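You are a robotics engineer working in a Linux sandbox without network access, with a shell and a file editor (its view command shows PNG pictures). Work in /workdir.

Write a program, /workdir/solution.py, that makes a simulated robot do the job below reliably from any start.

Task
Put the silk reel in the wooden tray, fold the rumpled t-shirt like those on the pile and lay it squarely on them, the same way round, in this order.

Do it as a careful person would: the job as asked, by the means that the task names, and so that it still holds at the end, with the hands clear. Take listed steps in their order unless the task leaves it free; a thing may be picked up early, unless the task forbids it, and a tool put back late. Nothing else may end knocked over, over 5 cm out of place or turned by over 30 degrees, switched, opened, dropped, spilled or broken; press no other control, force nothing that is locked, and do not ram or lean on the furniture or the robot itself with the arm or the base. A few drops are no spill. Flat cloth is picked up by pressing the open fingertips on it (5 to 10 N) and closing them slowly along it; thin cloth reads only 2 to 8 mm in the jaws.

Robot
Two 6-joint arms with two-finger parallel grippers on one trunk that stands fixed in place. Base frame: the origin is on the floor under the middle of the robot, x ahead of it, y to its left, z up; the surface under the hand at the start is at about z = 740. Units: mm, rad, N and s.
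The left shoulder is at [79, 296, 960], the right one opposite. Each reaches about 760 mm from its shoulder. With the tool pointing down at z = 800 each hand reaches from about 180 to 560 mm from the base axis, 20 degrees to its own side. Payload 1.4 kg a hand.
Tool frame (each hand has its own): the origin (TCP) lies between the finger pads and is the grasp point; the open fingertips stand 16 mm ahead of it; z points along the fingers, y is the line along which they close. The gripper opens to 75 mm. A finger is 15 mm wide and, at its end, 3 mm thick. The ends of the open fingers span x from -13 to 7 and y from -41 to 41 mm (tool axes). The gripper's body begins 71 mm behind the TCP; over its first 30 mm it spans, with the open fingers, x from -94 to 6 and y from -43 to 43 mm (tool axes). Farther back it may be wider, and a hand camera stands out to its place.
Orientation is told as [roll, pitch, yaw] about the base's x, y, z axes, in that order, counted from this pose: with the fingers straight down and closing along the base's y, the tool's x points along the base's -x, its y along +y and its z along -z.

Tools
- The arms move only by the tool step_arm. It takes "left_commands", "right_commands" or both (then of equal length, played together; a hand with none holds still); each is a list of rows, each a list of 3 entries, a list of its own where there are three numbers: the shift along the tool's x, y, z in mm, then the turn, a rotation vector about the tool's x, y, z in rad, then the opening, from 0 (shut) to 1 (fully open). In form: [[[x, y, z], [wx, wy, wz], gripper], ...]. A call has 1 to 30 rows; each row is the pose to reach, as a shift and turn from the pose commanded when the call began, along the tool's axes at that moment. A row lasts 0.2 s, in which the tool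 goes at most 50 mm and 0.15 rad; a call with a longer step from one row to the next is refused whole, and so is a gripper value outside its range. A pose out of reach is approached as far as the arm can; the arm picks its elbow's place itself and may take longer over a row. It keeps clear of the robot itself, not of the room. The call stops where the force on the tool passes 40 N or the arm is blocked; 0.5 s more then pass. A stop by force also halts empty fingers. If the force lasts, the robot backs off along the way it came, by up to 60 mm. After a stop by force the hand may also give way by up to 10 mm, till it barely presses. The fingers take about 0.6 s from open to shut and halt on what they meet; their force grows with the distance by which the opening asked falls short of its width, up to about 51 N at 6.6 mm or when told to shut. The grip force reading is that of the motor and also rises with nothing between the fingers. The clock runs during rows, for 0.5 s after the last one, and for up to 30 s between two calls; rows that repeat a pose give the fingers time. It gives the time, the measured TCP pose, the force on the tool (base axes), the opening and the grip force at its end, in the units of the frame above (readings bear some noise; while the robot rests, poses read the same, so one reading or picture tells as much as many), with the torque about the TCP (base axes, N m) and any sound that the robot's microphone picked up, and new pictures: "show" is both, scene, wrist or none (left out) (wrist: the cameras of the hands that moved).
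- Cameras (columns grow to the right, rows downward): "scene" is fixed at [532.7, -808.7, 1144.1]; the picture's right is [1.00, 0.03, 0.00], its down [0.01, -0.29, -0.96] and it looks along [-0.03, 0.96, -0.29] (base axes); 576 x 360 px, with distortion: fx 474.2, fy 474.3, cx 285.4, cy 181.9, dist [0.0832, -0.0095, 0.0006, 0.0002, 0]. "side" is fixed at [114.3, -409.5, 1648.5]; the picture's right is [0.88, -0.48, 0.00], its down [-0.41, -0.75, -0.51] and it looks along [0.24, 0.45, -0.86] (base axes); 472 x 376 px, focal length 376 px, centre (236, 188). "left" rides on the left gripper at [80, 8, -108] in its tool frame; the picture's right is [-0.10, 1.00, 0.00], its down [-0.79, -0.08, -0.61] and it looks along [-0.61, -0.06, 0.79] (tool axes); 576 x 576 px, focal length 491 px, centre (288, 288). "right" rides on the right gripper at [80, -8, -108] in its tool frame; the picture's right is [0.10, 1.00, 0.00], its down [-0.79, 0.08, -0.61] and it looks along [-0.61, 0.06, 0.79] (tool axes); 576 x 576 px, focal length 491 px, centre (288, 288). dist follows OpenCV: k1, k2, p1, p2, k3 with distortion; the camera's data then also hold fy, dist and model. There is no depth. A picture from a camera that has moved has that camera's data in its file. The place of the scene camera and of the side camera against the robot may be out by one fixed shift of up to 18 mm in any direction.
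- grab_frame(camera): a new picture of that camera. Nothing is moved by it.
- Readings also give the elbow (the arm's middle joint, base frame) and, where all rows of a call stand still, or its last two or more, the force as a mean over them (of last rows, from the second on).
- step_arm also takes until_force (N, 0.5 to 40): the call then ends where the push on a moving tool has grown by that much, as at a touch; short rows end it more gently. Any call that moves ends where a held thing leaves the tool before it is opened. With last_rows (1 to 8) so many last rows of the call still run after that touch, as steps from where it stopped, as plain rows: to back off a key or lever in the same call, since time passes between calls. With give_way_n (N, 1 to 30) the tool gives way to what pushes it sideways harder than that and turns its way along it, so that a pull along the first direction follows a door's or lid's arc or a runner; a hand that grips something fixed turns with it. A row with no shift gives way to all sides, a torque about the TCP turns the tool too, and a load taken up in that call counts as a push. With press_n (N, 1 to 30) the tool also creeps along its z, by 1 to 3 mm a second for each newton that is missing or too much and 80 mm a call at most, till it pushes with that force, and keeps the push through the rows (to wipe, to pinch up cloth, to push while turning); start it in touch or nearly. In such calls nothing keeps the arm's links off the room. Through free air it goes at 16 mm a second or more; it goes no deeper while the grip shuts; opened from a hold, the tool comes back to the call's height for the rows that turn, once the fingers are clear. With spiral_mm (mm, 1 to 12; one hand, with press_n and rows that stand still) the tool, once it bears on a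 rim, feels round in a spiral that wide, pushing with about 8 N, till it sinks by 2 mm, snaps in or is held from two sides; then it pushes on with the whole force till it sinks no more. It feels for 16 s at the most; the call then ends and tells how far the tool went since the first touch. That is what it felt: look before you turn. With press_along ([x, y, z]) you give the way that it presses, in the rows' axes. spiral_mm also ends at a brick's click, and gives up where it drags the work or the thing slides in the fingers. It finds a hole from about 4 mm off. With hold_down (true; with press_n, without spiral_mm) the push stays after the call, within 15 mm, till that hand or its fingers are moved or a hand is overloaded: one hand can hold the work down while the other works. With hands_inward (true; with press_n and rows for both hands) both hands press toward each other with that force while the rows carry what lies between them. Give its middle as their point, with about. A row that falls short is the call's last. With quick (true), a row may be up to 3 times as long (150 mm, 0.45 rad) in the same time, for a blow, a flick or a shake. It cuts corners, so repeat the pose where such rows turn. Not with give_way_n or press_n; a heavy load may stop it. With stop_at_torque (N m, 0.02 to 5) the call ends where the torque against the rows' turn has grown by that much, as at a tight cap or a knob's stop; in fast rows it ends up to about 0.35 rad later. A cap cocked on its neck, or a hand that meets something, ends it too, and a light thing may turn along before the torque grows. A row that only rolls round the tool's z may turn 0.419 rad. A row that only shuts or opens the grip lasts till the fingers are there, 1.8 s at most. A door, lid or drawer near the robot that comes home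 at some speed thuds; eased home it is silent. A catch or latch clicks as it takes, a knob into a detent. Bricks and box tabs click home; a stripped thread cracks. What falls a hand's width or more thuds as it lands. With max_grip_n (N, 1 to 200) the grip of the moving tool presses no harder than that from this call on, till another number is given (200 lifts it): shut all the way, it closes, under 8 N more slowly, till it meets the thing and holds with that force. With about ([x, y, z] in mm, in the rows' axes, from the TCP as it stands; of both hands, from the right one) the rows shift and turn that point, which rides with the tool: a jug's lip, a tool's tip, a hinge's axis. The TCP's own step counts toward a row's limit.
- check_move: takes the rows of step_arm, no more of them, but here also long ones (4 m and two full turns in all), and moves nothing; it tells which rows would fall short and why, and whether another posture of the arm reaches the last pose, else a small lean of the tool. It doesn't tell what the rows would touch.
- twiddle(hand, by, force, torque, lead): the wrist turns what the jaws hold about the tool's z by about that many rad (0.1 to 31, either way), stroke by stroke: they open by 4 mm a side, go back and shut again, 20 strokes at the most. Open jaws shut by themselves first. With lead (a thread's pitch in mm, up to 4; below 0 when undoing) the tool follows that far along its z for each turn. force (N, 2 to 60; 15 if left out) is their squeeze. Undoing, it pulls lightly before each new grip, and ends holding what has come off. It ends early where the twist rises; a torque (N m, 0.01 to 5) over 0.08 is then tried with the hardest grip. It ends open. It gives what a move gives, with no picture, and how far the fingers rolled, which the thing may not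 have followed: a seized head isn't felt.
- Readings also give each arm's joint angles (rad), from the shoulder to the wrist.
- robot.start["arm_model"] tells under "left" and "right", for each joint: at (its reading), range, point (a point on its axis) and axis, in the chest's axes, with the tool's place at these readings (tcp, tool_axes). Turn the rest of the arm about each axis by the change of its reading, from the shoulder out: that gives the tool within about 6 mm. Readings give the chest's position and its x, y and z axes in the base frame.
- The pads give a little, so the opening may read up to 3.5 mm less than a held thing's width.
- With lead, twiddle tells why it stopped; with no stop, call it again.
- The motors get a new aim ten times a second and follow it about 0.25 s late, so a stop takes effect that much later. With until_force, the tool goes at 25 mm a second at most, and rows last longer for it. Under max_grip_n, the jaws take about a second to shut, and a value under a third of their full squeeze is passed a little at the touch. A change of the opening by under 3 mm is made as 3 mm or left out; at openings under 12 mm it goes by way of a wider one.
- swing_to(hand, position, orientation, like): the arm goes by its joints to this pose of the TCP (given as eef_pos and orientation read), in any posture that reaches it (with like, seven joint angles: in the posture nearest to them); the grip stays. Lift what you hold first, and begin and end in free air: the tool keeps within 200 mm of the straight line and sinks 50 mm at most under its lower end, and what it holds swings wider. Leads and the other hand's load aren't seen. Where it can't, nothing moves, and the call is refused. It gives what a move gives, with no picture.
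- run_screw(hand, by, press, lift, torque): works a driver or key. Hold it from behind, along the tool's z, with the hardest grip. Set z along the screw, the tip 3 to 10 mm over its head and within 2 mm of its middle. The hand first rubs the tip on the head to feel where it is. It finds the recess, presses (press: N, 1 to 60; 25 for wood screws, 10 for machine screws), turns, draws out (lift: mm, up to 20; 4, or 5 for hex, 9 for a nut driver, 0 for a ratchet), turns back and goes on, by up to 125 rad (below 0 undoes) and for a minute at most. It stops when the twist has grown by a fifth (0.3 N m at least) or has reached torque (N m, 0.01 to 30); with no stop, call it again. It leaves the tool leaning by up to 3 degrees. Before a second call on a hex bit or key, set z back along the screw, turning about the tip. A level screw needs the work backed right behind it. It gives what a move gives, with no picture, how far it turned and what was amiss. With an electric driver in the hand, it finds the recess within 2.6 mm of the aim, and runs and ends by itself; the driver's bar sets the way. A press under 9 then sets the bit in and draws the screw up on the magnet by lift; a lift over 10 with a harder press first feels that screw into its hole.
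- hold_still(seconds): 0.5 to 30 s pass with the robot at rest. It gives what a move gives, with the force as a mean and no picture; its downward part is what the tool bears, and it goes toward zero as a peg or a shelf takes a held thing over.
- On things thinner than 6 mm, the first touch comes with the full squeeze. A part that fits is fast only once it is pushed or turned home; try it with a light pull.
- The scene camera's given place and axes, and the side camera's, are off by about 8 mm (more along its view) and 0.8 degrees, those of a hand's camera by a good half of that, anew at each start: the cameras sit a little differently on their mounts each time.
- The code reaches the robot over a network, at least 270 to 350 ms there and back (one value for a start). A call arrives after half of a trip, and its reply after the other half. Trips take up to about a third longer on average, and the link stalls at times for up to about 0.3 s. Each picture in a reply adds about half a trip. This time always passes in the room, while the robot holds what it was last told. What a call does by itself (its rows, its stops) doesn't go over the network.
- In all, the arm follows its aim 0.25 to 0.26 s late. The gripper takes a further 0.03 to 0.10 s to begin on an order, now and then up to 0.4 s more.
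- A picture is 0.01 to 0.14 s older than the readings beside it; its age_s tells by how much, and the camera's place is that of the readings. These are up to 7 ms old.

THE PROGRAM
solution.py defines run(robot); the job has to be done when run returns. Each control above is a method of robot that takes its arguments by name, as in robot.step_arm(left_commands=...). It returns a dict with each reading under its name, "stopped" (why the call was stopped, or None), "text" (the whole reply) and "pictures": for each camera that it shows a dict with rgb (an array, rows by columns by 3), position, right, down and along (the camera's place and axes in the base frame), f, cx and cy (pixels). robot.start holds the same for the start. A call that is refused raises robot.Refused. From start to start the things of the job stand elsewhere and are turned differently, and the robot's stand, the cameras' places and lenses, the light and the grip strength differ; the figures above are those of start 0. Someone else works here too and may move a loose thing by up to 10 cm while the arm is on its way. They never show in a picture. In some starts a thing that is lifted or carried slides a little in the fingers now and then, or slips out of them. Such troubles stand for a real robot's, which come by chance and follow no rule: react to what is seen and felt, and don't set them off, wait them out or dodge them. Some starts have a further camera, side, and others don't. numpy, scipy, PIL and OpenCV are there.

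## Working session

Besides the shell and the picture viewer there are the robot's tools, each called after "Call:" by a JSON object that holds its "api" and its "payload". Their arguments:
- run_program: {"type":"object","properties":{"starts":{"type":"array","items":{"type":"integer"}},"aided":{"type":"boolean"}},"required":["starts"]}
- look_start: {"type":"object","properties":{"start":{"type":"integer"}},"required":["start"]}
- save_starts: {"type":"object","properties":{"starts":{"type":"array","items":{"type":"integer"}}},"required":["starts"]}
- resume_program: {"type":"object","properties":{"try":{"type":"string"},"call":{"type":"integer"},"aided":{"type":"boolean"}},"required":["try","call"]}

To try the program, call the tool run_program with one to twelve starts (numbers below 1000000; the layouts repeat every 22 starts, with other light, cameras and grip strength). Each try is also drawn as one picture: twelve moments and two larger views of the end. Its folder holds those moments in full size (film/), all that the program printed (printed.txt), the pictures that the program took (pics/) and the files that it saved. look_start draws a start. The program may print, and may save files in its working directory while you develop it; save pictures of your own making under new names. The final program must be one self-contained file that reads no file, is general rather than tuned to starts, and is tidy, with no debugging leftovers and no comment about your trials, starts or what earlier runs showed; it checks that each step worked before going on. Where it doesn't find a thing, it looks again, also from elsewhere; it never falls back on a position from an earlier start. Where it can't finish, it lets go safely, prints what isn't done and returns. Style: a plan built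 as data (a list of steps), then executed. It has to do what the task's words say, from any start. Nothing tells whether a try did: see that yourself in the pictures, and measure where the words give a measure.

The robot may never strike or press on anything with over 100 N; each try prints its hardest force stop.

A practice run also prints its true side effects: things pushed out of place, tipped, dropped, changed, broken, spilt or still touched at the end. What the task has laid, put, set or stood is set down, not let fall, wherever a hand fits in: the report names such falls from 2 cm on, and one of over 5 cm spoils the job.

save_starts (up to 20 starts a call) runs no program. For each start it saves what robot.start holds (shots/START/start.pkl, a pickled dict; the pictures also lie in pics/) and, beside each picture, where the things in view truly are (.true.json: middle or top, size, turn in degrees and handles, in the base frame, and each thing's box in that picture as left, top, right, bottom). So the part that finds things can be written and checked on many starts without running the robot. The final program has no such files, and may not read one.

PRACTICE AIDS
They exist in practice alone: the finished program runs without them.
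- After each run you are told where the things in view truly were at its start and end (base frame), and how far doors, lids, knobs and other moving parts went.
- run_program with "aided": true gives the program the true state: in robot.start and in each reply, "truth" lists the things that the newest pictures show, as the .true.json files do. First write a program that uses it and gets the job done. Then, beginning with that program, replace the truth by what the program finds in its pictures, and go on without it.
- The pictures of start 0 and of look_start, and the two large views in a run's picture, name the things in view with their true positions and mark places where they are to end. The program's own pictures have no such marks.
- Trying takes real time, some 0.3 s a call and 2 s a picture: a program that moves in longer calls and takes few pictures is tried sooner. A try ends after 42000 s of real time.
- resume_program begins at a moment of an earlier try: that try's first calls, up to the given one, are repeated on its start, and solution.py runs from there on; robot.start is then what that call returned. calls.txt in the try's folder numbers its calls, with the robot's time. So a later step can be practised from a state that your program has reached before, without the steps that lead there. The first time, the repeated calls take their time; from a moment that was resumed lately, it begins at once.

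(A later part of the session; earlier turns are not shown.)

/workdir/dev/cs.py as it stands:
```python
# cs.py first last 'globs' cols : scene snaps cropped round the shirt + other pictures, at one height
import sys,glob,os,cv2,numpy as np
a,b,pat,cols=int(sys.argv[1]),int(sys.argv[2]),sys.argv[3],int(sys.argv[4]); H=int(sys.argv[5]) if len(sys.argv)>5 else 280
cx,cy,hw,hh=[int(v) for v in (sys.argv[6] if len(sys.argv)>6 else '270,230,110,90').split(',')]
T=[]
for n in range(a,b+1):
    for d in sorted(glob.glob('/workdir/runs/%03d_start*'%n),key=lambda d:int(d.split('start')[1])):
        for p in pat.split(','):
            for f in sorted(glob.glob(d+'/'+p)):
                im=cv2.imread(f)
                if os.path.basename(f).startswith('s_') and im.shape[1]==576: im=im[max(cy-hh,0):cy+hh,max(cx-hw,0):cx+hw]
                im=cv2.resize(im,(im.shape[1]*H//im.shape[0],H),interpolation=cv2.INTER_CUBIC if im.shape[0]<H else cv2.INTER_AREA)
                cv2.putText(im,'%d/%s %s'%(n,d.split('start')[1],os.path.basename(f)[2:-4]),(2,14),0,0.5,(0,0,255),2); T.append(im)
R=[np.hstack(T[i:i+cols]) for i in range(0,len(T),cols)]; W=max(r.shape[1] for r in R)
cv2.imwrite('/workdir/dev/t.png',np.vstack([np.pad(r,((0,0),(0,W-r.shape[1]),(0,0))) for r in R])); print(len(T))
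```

```bash
grep -v "^#" /workdir/runs/092_start202/log.txt; cd /workdir/dev; python3 cs.py 92 92 'e_*.jpg' 4 420; ls -la t.png; cat x1.py; wc -l src/*.py
```

```text
088_start202 D tug(-60, 9); exam('1'); tug(-10, 9); exam('2'); tug(35, 8, da=8); exam('3'); tug(-80, 8, da=-8); exam('4') 
  matches 99 room 702 700 True
    l off[1,-3,8] ang[6,11,-16] w14.2 r off[0,0,0] ang[-3,11,11] w14.4
    l off[1,-13,9] ang[5,12,-15] w14.2 r off[-2,5,0] ang[-3,12,8] w14.4
  exam 1 top 43.0 z 13.0 box [[-96,87],[-111,-94],[98,-87],[93,76]] neck [101,-18] pile [0,0]
    l off[3,-4,9] ang[4,17,-18] w14.4 r off[0,0,0] ang[1,5,12] w14.4
    l off[5,-11,7] ang[3,17,-15] w14.4 r off[-3,5,1] ang[0,6,10] w14.4
  exam 2 top 35.0 z 12.0 box [[-97,86],[-112,-94],[98,-88],[94,79]] neck [101,-18] pile [0,0]
    l off[0,-2,8] ang[3,21,-18] w14.4 r off[1,-1,1] ang[2,6,10] w13.9
    l off[-2,-11,6] ang[3,21,-16] w14.4 r off[-5,8,-1] ang[1,7,9] w13.9
  exam 3 top 35.0 z 11.0 box [[95,83],[-97,86],[-112,-94],[100,-93]] neck [105,-16] pile [0,0]
    l off[2,-1,9] ang[5,12,-16] w14.4 r off[0,-1,0] ang[-1,5,14] w14.4
    l off[7,-16,11] ang[4,13,-15] w14.4 r off[2,1,2] ang[-1,6,11] w14.4
  exam 4 top 28.0 z 11.0 box [[96,83],[-100,87],[-113,-96],[100,-92]] neck [105,-16] pile [0,0]
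4
-rw-r--r-- 1 agent agent 851315 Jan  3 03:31 t.png
LETTERS = 'SRABCD'
def steps(job, letters, seen=None):
    for k in letters:
        STAGE[0] = k; step = PLAN[LETTERS.index(k)]; step = step._replace(**{f: globals()[getattr(step, f).__name__] for f in ('ready', 'deed', 'done') if getattr(step, f)})
        log(k, 't', job.rig.reply['t']); ok = carry_out(job, step._replace(tries=min(step.tries, TRIES)), step.ready if seen == 'resumed' else seen); seen = step.done
        if k == 'R' and ok and 'A' in letters: STAGE[0] = 'A'; lies_face_up(job); seen = lies_face_up
        if k == 'D': final_look(job)
        if not ok: log('  FAILED'); TAP.snap('fail'); return
        keep(job, k)
TRIES = 9
def hanging(job, views, aside):
    for v in views: cv2.imwrite('h_%03d_%s.jpg' % (TAP.n, v.arm.hand[0]), v.rgb[..., ::-1])
    log('  hanging', TAP.n, 'aside %.0f' % aside, where(job.rig), truth_in(job.hem))
def side_look(job, F, tag='v'):
    v = job.rig.look(alone('left', watching('left', F.at(25, 0), 20, wrap(F.angle + np.pi / 2 - azimuth('left', F.origin)), Look(45, 0.85, 0.85, 0.45))))['left']
    im = v.rgb[..., ::-1].copy()
    for a in range(-60, 121, 20):
        for h in (0, 20, 40, 60): cv2.circle(im, tuple(int(x) for x in v.project(at_height(F.at(a, 0), h))), 1 + (a == 0), (255, 0, 0), -1)
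    cv2.imwrite('v_%03d_%s.jpg' % (TAP.n, tag), im[60:330])
    log('  side', truth_in(F), 'neck z', *[t['neck'][2] - 740 for t in TAP.thing('rumpled') if len(t['neck']) > 2])
def released(job, F):
    job.fold = F; keep(job, 'F')
def run(robot):
    try:
        job = Job(Tap(robot)); seen = None
        if robot.start['t'] > 1:
            lines = open('/workdir/dev/queue.txt').read().strip().split('\n'); open('/workdir/dev/queue.txt', 'w').write('\n'.join(lines[1:] + lines[:1]) + '\n')
            src, label, letters, code = (lines[0] + ' ').split(' ', 3); log(src, label, code); restore(job, src, label); seen = 'resumed'
        else: letters, code = PLANS.get(START, PLANS[None]); log(code)
        globals()['JOB'] = job; exec(code, globals()); steps(job, letters.strip('-'), seen)
    except Exception: log(traceback.format_exc()[-600:])
_drift = drift
def drift(view, hem, side):
    r = _drift(view, hem, side); log('  drift', r); return r
_spread = spread
def spread(rig, hands, left):
    log('  spread', hands, where(rig)); _spread(rig, hands, left)
FILM = []
def side_shot(job_pile, label):
    r = TAP.grab_frame(camera='scene'); p = r['pictures']['scene']; d = np.array([*job_pile, 830]) - p['position']
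    u, v = (int(c + p['f'] * (d @ p[k]) / (d @ p['along'])) for c, k in ((p['cx'], 'right'), (p['cy'], 'down')))
    im = np.pad(p['rgb'][..., ::-1], ((200, 200), (200, 200), (0, 0)))[v + 120:v + 270, u + 85:u + 315]
    im = cv2.resize(im, None, fx=2, fy=2, interpolation=cv2.INTER_CUBIC); cv2.putText(im, label, (3, 14), 0, .5, (0, 0, 255), 1); FILM.append(im)
    log('  film', label, truth_in(Frame(job_pile, 0)))
    rows = FILM + [0 * im] * (-len(FILM) % 4); cv2.imwrite('f_side.jpg', np.vstack([np.hstack(rows[i:i + 4]) for i in range(0, len(rows), 4)]))
SPLIT = False
_move = Rig.move
def _move2(rig, *stations, **k):
    P = json.load(open('/workdir/dev/layouts.json'))[str(START % 22)]['folded']['centre'][:2] if SPLIT else None
    if SPLIT and STAGE[0] == 'D' and all(abs(g.p[1] - P[1]) < 130 and g.p[2] < 950 for g in stations[0].values()) and k.get('way') is None and (len(stations) > 3 or FILM):
        for i, s in enumerate(stations):
            _move(rig, s, **k)
            if len(stations) < 4 or i >= len(stations) - SPLIT: side_shot(P, '%d' % TAP.n)
    else: _move(rig, *stations, **k)
Rig.move = _move2
def exam(tag):
    F = JOB.pile.frame; views = inspect(JOB.rig, 'right', F.at(10, 0), 70); im = upright(views, F, -140, 140, -130, 130, 70)
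    cv2.imwrite('e_%03d_%s.jpg' % (TAP.n, tag), im); G = Frame(json.load(open('/workdir/dev/layouts.json'))[str(START % 22)]['folded']['centre'], 0)
    T = TAP.thing('rumpled')[0]; log('  exam', tag, 'top', T['top_z'] - 782, 'z', T['centre'][2] - 782, 'box', short(G.of(T['corners'])), 'neck', short(G.of(T['neck'])), 'pile', short(G.of(TAP.thing('folded')[0]['centre'])))
def pat(a, h):
    rig, F = JOB.rig, JOB.pile.frame
    for u in (-40, 0, 40):
        g = {'right': Goal(at_height(F.at(a, u), PILE_HEIGHT + h), wrap(F.angle), 0.1, LEVEL)}
        rig.move(alone('right', lifted(g, 55)['right']), way=ROAM if u == -40 else None); rig.move(g, speed=60, rest=1); log('   ', where(rig, ['right'])); rig.move(lifted(g, 55))
def stroke(a, h, u0=32, u1=80):
    rig, F = JOB.rig, JOB.pile.frame
    st = lambda u: {hand: Goal(at_height(F.at(a, SIDE[hand] * u), PILE_HEIGHT + h), wrap(F.angle), 0.3, CARRY) for hand in HANDS}
    rig.open_with_next_move(HANDS, 14.0); rig.move(lifted(st(u0 + 15), 70), way=ROAM); rig.move(lifted(st(u0), 35), st(u0), speed=80); log('   ', where(rig))
    rig.move(st(u1), speed=30, jaws=40.0); log('   ', where(rig)); rig.move(lifted(st(u1), 70)); rig.open_with_next_move()
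def iron(a, h, u0=10, sides=(1, -1)):
    rig, F = JOB.rig, JOB.pile.frame
    for side in sides:
        g = lambda u: {'right': Goal(at_height(F.at(a, side * u), PILE_HEIGHT + h), wrap(F.angle), 0.1, LEVEL)}
        rig.open_with_next_move(['right'], 14.0)
        if rig.arms['right'].goal.p[2] > TABLE_Z + 140: rig.move(alone('right', lifted(g(u0), 50)['right']), way=ROAM)
        rig.move(lifted(g(u0), 40), g(u0), speed=100)
        rig.move(g(u0 + 30), speed=20, jaws=OPEN); log('   ', where(rig, ['right']), rig.reply['right_force']); rig.move(lifted(g(u0 + 30), 40), speed=120)
def tug(a, h, u0=58, du=18, da=0, w=14.0):
    rig, F = JOB.rig, JOB.pile.frame
    st = lambda u, a=a: {hand: Goal(at_height(F.at(a, SIDE[hand] * u), PILE_HEIGHT + h), wrap(F.angle), 0.3, CARRY) for hand in HANDS}
    rig.open_with_next_move(HANDS, w)
    if rig.arms['right'].goal.p[2] > TABLE_Z + 140: rig.move(lifted(st(u0 + 10), 70), way=ROAM)
    rig.move(lifted(st(u0), 40), st(u0), speed=80); log('   ', where(rig))
    rig.move(st(u0 + du, a + da), speed=25, rest=1); log('   ', where(rig)); rig.move(lifted(st(u0 + du, a + da), 45)); rig.open_with_next_move()
PLANS = {None: ("SRABCD", "")}
   28 src/00_head.py
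  129 src/10_geometry.py
  168 src/12_paths.py
   89 src/20_views.py
  134 src/30_calib.py
  212 src/40_rig.py
  104 src/50_map.py
  135 src/60_find.py
  113 src/70_reel.py
  110 src/80_cloth.py
  263 src/82_fold.py
   75 src/90_plan.py
 1560 total
```

```bash
cd /workdir/dev; cat src/82_fold.py src/90_plan.py
```

```text
# ---------------------------------------------------------------- folding the shirt
# The shirt is hung by its right fold line and laid face down, which folds that side in. Then the other side is
# folded in, and the shoulders over to the hem. The strip's frame points to the collar; in it the left hand works
# at the lesser coordinates.

SLEEVE = np.array([(108, 165), (81, 115), (0, 0), (-82, 62), (-68, 90)], float)   # about its tip, toward the collar
CORNER = np.array([(110, 0), (0, 0), (0, 110)], float)                            # side seam and hem
SHOULDER_FOLD, HEM_FOLD = (104, 158), 61        # where the fold line ends: from the sleeve's tip, from the side seam
WIDTH, SLEEVE_TIP = 174.0, 118.0                # of the strip; how far ahead of its middle a flat sleeve ends

# The room that the strip takes, and the places of both hands (along, across, height) that are hardest to reach.
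FOOTPRINT = dotted(np.array([(200, 105), (-222, 105), (-222, -160), (-40, -160), (92, -245), (222, -57), (222, 57)]), 40)
HARDEST_AT_FIRST = [((-186, -270, 345), (186, -270, 345)), ((-186, 88, 8), (186, 88, 8)),
                    ((-200, -142, 0), (88, -230, 0)), ((-180, -142, 85), (108, -230, 85)), ((170, -80, 0, 0.1), (170, 80, 0))]
HARDEST_AT_LAST = [((330, -80, 165, 0.1), (330, 80, 165)), ((30, -78, 0), (30, 78, 0))]

# The ways of the hands. To where the shirt hangs: share of the way, height. Laying it down: along and across the strip,
# height; the drag toward the hem rolls out the lower sleeve's edge, which tends to land tucked under.
SWING = ((0.03, 270), (0.15, 375), (0.3, 375), (0.45, 375), (0.6, 375), (0.8, 375), (1, 375))
LAY_DOWN = ((40, -275, 348), (40, -240, 305), (0, -165, 252), (0, -78, 190), (0, 30, 90), (0, 75, 28), (0, 88, 8))
# Folding a side in: share of the way, height as a share of the flap. Folding in half: share of the way, height, twist.
SIDE_ARC = ((0, 0), (0.15, 0.3), (0.4, 0.5), (0.62, 0.46), (0.82, 0.22), (1, 0))
HALF_ARC = ((0.2, 160, 0), (0.42, 140, 0), (0.62, 95, 0), (0.82, 55, 0.1), (0.97, 36, 0.9), (1, 24, 1))
# Onto the pile: way and height as shares of the hanging length, tilt.
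PILE_ARC = ((0.02, 1.12, 0.6), (0.15, 0.92, 0.6), (0.42, 0.7, 0.55), (0.72, 0.45, 0.5), (0.95, 0.24, 0.4))

# Carrying the folded shirt: each hand's bite at a side edge, the least width of all its layers in the jaws, the height
# of the pinched ridge, and where in the pile's frame its fold is aimed so that it settles on the pile's edge.
BITES, ALL_LAYERS, RIDGE = {"left": 33.0, "right": 28.0}, 6.7, 24.0
FOLD_AIM, FOLD_TURN = (-124.0, 14.0), -0.12
FULL_REACH = 766.0


def find_side(outline, collar):
    """The frames of the sleeve and of the hem's corner that lie flat on the right of a shirt seen with its collar ahead."""
    sleeve, miss = fit_edge(SLEEVE, outline, outline[::3], collar + np.radians(np.arange(-40, 41, 5)))
    near = outline[np.linalg.norm(outline - sleeve.at(-290, 100), axis=1) < 130]
    if miss > 6 or not len(near):
        raise Trouble("the shirt shows no flat sleeve")
    corner, miss = fit_edge(CORNER, outline, near, sleeve.angle + np.radians(np.arange(-40, 36, 5)))
    if miss > 6:
        raise Trouble("the shirt shows no flat corner")
    return sleeve, corner


def efforts(arms, frames, pairs):
    """For each frame, how hard the hands find pairs of places (along, across, height) in it; at height 0 they pinch."""
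    def goal(frame, a, u, h, turn=np.pi):
        slack = (1, 1, 0.15, 0.12, 0.02) if h == 0 else (2, 2, 2, 0.8, 2)
        return Goal(at_height(frame.at(a, u), h), wrap(frame.angle + turn), 0.1, slack)

    return sum(postures(arms, [{hand: goal(frame, *place) for hand, place in zip(HANDS, pair)} for frame in frames])[1]
               for pair in pairs)


def place_for_strip(job):
    """Where to lay the shirt and where to draw its hem to, clear of the other things and with every fold in reach."""
    others = job.others | (painted(job.tray.frame.placed(box(TRAY_SIZE))) > 0)
    frames = [Frame(middle, np.radians(angle)) for angle in range(-175, -100, 10)
              for middle in np.mgrid[440:561:20, -110:111:20].reshape(2, -1).T]
    costs = crowding(read_map(clearance(others), np.array([f.placed(FOOTPRINT) for f in frames])).min(axis=1), 30, 8)
    costs += [crowding(f.at(186, -270)[0], 220, 12) for f in frames]
    hopeful = np.argsort(costs)[:160]
    costs = costs[hopeful] + efforts(job.rig.arms, [frames[i] for i in hopeful], HARDEST_AT_FIRST)
    choices = [(costs[i], frames[hopeful[i]], a) for i in np.argsort(costs)[:50] for a in (-70, -45, -20, 5)]
    hems = [Frame(frame.at(a, 0), frame.angle) for _, frame, a in choices]
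    best = np.argmin([choice[0] for choice in choices] + efforts(job.rig.arms, hems, HARDEST_AT_LAST))
    return choices[best][1], hems[best].origin


def lies_face_up(job):
    frame = Frame(job.shirt.mean(axis=0), 0.0)
    see_shirt(job, frame, (((90, 110), (100, -140)), ((-110, 90), (-110, -130))), level=3)
    return area(job.shirt) > 80000


def turn_face_down(job):
    """Hangs the shirt by the ends of its right fold line, which smooths it, and lays it down on its front."""
    rig = job.rig
    sleeve, corner = find_side(job.shirt, 0.0)
    job.strip, job.landing = place_for_strip(job)
    strip, at_hem, at_shoulder = job.strip, corner.at(0, HEM_FOLD), sleeve.at(*SHOULDER_FOLD)
    tab = float(np.clip(TABLE_FRONT + 20 - at_hem[0], 28, 50))
    askew = np.clip((290 - corner.at(tab, HEM_FOLD)[0]) / 300, 0, 0.15)     # the wrist needs room in front of the trunk
    far = np.clip((reach("right", at_shoulder) - 600) / 80, 0, 1)           # slanting fingers need a wider bite
    spots = {"left": spot(at_hem, -corner.along, tab, 32, wrap(corner.angle - askew)),
             "right": spot(at_shoulder, sleeve.along, 9 - 3 * far, 42 + 14 * far, wrap(sleeve.angle))}
    station = {hand: taken.goal for hand, taken in pinch(rig, spots, force=9, level=3).items()}
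    ends = np.array([tab - 234, 186 + 26 * far])

    def line(frame, u, h, slack=0):
        return {hand: Goal(at_height(frame.at(a, u), h), frame.angle, 0.0, CARRY) for hand, a in zip(HANDS, ends + [slack, 0])}

    start, angle = (station["left"].p + station["right"].p)[:2] / 2, heading(station["right"].p - station["left"].p)
    swing = [line(Frame(start + (strip.at(0, -277) - start) * s ** 2 + np.sin(np.pi * s) * np.array([50, -40]),
                        angle + (strip.angle - angle) * s), 0, h, slack=10) for s, h in SWING]
    rig.move(lifted(station, 110, CARRY), *swing, speed=160, rest=3)
    check_hold(rig)
    rig.move(*(line(Frame(strip.at(a, 0), strip.angle), u, h) for a, u, h in LAY_DOWN), speed=120)
    let_go(rig, 20.0)


def lies_face_down(job):
    see_shirt(job, job.strip, (((-160, -90), (170, 40)), ((130, -150), (-120, 50))), level=4)
    points = job.strip.of(job.shirt)
    slope, edge = np.polyfit(*np.transpose([(a, span_at(points, a)[1]) for a in range(-170, 171, 20)]), 1)
    job.strip = Frame(job.strip.at(0, edge - WIDTH / 2), job.strip.angle + np.arctan(slope))
    return 95000 < area(job.shirt) < 130000 and np.ptp(points[:, 0]) > 400


def fold_other_side(job):
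    """Takes the hem's corner and the sleeve's tip, draws the sleeve straight, and turns that side over."""
    rig, strip = job.rig, job.strip
    sleeve, corner = find_side(job.shirt, strip.angle)
    spots = {"left": spot(corner.at(18, 0), -corner.across, 10, 26, wrap(corner.angle + np.pi)),
             "right": spot(sleeve.placed(10 * unit(SLEEVE[3])), -strip.across, 12, 26, wrap(strip.angle + np.pi))}
    taken = pinch(rig, spots, force=7, level=3)
    lengthwise = strip.of(job.shirt)[:, 0]
    droop = np.clip((lengthwise.min() + lengthwise.max()) / 2 + SLEEVE_TIP - strip.of(sleeve.origin)[0], 0, 45)
    stations = [{} for _ in SIDE_ARC]
    for hand, ahead, tug, loop in (("left", 0, 0, 8), ("right", droop, 9, 18)):
        goal = taken[hand].goal
        straight = goal.p[:2] + ahead * (strip.along - 0.4 * strip.across)
        flap = -WIDTH / 2 - strip.of(straight)[1] - taken[hand].opening / 2
        for station, (share, rise) in zip(stations, SIDE_ARC):
            place = straight + (share * (2 * flap - loop + tug) - tug) * strip.across
            station[hand] = goal._replace(p=at_height(place, 16 + rise * flap), slack=CARRY)
    rig.move(*stations, speed=110)
    check_hold(rig)
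    let_go(rig, 16.0, sweep=28 * strip.across)


def fit_strip(job, end, length):
    """The frame between the strip's long sides with its origin on the straight end (1 or -1), and by how much it misses."""
    shape = np.array([(-end * length, 90), (0, 90), (0, -90), (-end * length, -90)], float)
    last = end * np.max(end * job.strip.of(job.shirt)[:, 0])
    origins = job.strip.placed(np.mgrid[-30:31:5, -30:31:5].reshape(2, -1).T + [last, 0])
    return fit_edge(shape, job.shirt, origins, job.strip.angle + np.radians(np.arange(-20, 21, 4)))


def is_a_strip(job):
    see_shirt(job, job.strip, (((-160, -40), (170, 40)), ((150, -60), (-120, 50))), level=8)
    job.hem, miss = fit_strip(job, -1, 360)
    return miss < 12 and np.ptp(job.hem.of(job.shirt)[:, 1]) < WIDTH + 45


def drift(view, hem, side):
    """How far to the left of its frame the strip's end lies, as seen past the shut fingers."""
    past_fingers = cv2.fillPoly(np.ones(view.rgb.shape[:2], np.uint8), [np.array(SHUT_FINGERS)], 0)
    shifts = np.arange(-25, 36)

    def seen(layer, u):
        band = hem.placed(np.stack(np.meshgrid(np.arange(10, 115, 3), u + shifts), axis=-1))
        return view.read(layer * past_fingers, at_height(band, 5))

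    edges = sum(seen(view.colours.cloth, side + gap) * seen(view.colours.table, side - gap) for gap in (3, 6, 10, 15, 20))
    return shifts[np.argmax(edges.mean(axis=1) - 0.002 * abs(shifts - 10))]


def fold_in_half(job):
    """Lifts the shoulders, draws the hem to where they can be laid on it, and lays them there with the collar up."""
    rig, hem = job.rig, job.hem
    points, spots = hem.of(job.shirt), {}
    yaws = {"left": wrap(hem.angle + 0.1), "right": wrap(hem.angle + np.pi)}
    for index, hand in enumerate(HANDS):
        side = span_at(points, points[:, 0].max() - 60)[index]
        a = span_at(points, side + SIDE[hand] * 16, axis=1)[1] - 18
        spots[hand] = spot(hem.at(a, span_at(points, a - 10)[index]), -SIDE[hand] * hem.across, 12, 36, yaws[hand])
    held = {hand: hem.of(taken.goal.p) for hand, taken in pinch(rig, spots, force=8, level=8).items()}
    start, middle = np.mean(list(held.values()), axis=0)

    def hold(a, h, turned_over, aside=0.0, twist=0.0):
        station = {}
        for hand, (own, u) in held.items():
            ahead, higher = (own - start) * direction(np.pi * turned_over)
            place = at_height(hem.at(a + ahead, u + aside + SIDE[hand] * 10 * min(twist + 0.4, 1)), h + higher)
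            station[hand] = Goal(place, yaws[hand] + SIDE[hand] * 1.65 * twist, 0.1, (0.7, 0.7, 0.15, 0.4, 1.0))
        return station

    landing = hem.of(job.landing)[0]
    far, end = landing + start - 81, landing + 12
    rig.move(hold(start - 4, 40, 0.1), hold(start + 0.3 * (far - start), 132, 0.25), hold(far, 165, 0.3),
             speed=100, rest=2, show="wrist")
    check_hold(rig)
    sides = span_at(points, 45)
    aside = drift(rig.views()[1], Frame(hem.at(landing, 0), hem.angle), sides[0]) + np.mean(sides) - middle
    rig.move(*(hold(far + (end - far) * share, h, 0.3 + 0.7 * share, aside * min(0.3 + share, 1), twist)
               for share, h, twist in HALF_ARC), speed=100)
    check_hold(rig)
    let_go(rig, 24.0, sweep=-42 * hem.along, apart=-12 * hem.across)
    job.strip = Frame(hem.at(end + 55, middle + aside), hem.angle)


def is_folded(job):
    see_shirt(job, job.strip, (((-70, -60), (70, 90)), ((70, -90), (-70, 60))), level=14)
    job.fold, miss = fit_strip(job, 1, 170)
    length, width = np.ptp(job.fold.of(job.shirt), axis=0)
    return miss < 12 and length < 275 and width < WIDTH + 70


def out_of_reach(place):
    """How far to the left a place has to move for the left hand to get there."""
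    ahead, aside = place[:2] - shoulder("left")[:2]
    return max(-aside - np.sqrt(FULL_REACH ** 2 - ahead ** 2), 0.0)


def spread(rig, hands, left):
    """Loosens the hands and strokes the pinched edges outward as the jaws open."""
    rig.set_jaws(hands, [18.0])
    rig.move({hand: goal._replace(p=goal.p + [*(SIDE[hand] * BITES[hand] * left), 0]) for hand, goal in rig.goals(hands).items()},
             speed=25, jaws=50.0)


def lay_on_pile(job):
    """Hangs the folded shirt by its side edges, sets its fold on the pile's near edge and lays it out from there."""
    rig, fold = job.rig, job.fold
    job.pile = locate(rig, "pile", find_pile, job.pile, PILE_HEIGHT)
    pile = job.pile.frame
    length = 153 - min(0.6 * out_of_reach(pile.at(35, 45)), 12)         # from the fold to the hands
    sides = span_at(fold.of(job.shirt), -length)
    spots = {hand: spot(fold.at(-length, u), -SIDE[hand] * fold.across, BITES[hand], 2 * BITES[hand] + 6, wrap(fold.angle + np.pi))
             for hand, u in zip(HANDS, sides)}
    taken = pinch(rig, spots, force=9, level=12, least=ALL_LAYERS)
    start = Frame(fold.at(-length, np.mean(sides)), fold.angle)
    target = Frame(pile.at(*FOLD_AIM), wrap(pile.angle) - np.pi + FOLD_TURN)
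    across = {hand: start.of(taken[hand].goal.p)[1] + SIDE[hand] * 11 for hand in HANDS}
    leaves = {hand: np.append(RIDGE * fold.along, 0) @ rig.pose(hand).R for hand in HANDS}      # where the cloth leaves the jaws

    def hold(frame, a, h, tilt=0.6, hanging=1.0):
        aside = [0, out_of_reach(frame.at(a, across["left"]))]
        return {hand: Goal(at_height(frame.at(a, across[hand]) + aside, h), wrap(frame.angle + np.pi), tilt, CARRY,
                           hanging * leaves[hand]) for hand in HANDS}

    free, end = length - RIDGE, -length - 10
    high = free + 80
    rig.move(hold(start, 30, 60, 0.3), hold(start, 80, 160, 0.4), hold(start, 110, high), speed=120, rest=1)
    check_hold(rig)
    between = Frame((start.at(110, 0) + target.at(-60, 0)) / 2, target.angle)
    rig.move(hold(between, 0, high), hold(target, 0, high), speed=150, rest=3)
    rig.move(*(hold(target, -a * free, PILE_HEIGHT + h * free, tilt) for a, h, tilt in PILE_ARC),
             hold(target, end, PILE_HEIGHT + 20, 0.3, hanging=0), speed=100)
    short = out_of_reach(target.at(end, across["left"]))
    if short > 6:                       # the right hand draws the shirt the rest of the way alone
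        spread(rig, ["left"], pile.across)
        rig.move(shifted(rig.goals(["right"]), [0, -short, 0]), speed=40)
    spread(rig, ["right"] if short > 6 else HANDS, pile.across)
    let_go(rig, 50.0)


def overhang(job):
    """By how much the cloth on the pile reaches past the pile's edges."""
    pile, level = job.pile.frame, PILE_HEIGHT + 15
    seen = TableMap(inspect(job.rig, nearer_hand(pile.origin), pile.origin, level), level)
    found = outlines(solid(seen.cloth, 4), 15000)
    if not found:
        raise Trouble("the pile is not to be seen")
    return np.max(abs(pile.of(found[0])), axis=0) - FOLDED.max(axis=0)


def lies_on_pile(job):
    return overhang(job).max() < 25


# ---------------------------------------------------------------- the plan


class Job:
    """The robot, and what was last seen of each thing."""

    def __init__(self, robot):
        self.rig = Rig(robot)
        self.views = self.rig.views()
        self.room = self.others = self.reel = self.tray = self.pile = self.shirt = None
        self.strip = self.landing = self.hem = self.fold = None
        self.matches = 0


def survey(job):
    """Looks over the table with both hands, and learns from the pictures where the hands truly are."""
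    rig = job.rig
    rig.restart()
    job.views += gaze(rig, OUTSKIRTS if job.room else SURVEY)
    job.matches = calibrate(rig.arms, job.views)
    job.room = TableMap(job.views)
    job.reel, job.tray, job.pile = (find(job.views) for find in (find_reel, find_tray, find_pile))
    job.shirt = next(iter(outlines(solid(job.room.cloth, 4), 60000)), None)


def knows_the_table(job):
    if job.matches < 30 or any(thing is None for thing in (job.reel, job.tray, job.pile, job.shirt)):
        return False
    to_be_moved = painted(job.shirt) | painted(job.reel.frame.origin + box(np.array([60, 60])))
    job.others = job.room.taken() & (clearance(to_be_moved) > 12)
    across = to_places(np.argwhere(solid(job.room.table, 10))[:, ::-1])[:, 1]
    for hand, arm in job.rig.arms.items():
        arm.side_room = max(SIDE_ROOM, np.max(SIDE[hand] * across))
        arm.pile = at_height(job.pile.frame.origin, -100), np.append(abs(FOLDED @ job.pile.frame.axes).max(axis=0) + 8, 100 + PILE_HEIGHT + 15)
    return True


# A step: what it achieves, the look that tells whether it can begin, the deed, the look that tells whether it worked.
Step = namedtuple("Step", "aim ready deed done tries")
PLAN = [
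    Step("find the things on the table", None, survey, knows_the_table, 3),
    Step("put the silk reel in the tray", sees_reel_and_tray, put_reel_in_tray, reel_is_in_tray, 5),
    Step("lay the t-shirt face down with one side folded in", lies_face_up, turn_face_down, lies_face_down, 3),
    Step("fold in its other side", lies_face_down, fold_other_side, is_a_strip, 3),
    Step("fold it in half", is_a_strip, fold_in_half, is_folded, 3),
    Step("lay it on the pile", is_folded, lay_on_pile, lies_on_pile, 3),
]


def carry_out(job, step, just_seen):
    """Tries a step, each time after a fresh look, until it is seen to have worked. Returns whether it did."""
    for attempt in range(step.tries):
        try:
            if step.ready and (attempt or step.ready is not just_seen) and not step.ready(job):
                return False
            step.deed(job)
            if step.done(job):
                return True
            print(f"Did not manage to {step.aim}.")
        except (Trouble, job.rig.robot.Refused) as trouble:
            print(f"Could not {step.aim}: {trouble}.")
            let_go_safely(job.rig)
    return False


def run(robot):
    job, just_seen = Job(robot), None
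    for index, step in enumerate(PLAN):
        if not carry_out(job, step, just_seen):
            print("Not done:", "; ".join(left.aim for left in PLAN[index:]))
            return
        just_seen = step.done
    print("The reel is in the tray, and the t-shirt lies folded on the pile.")
```

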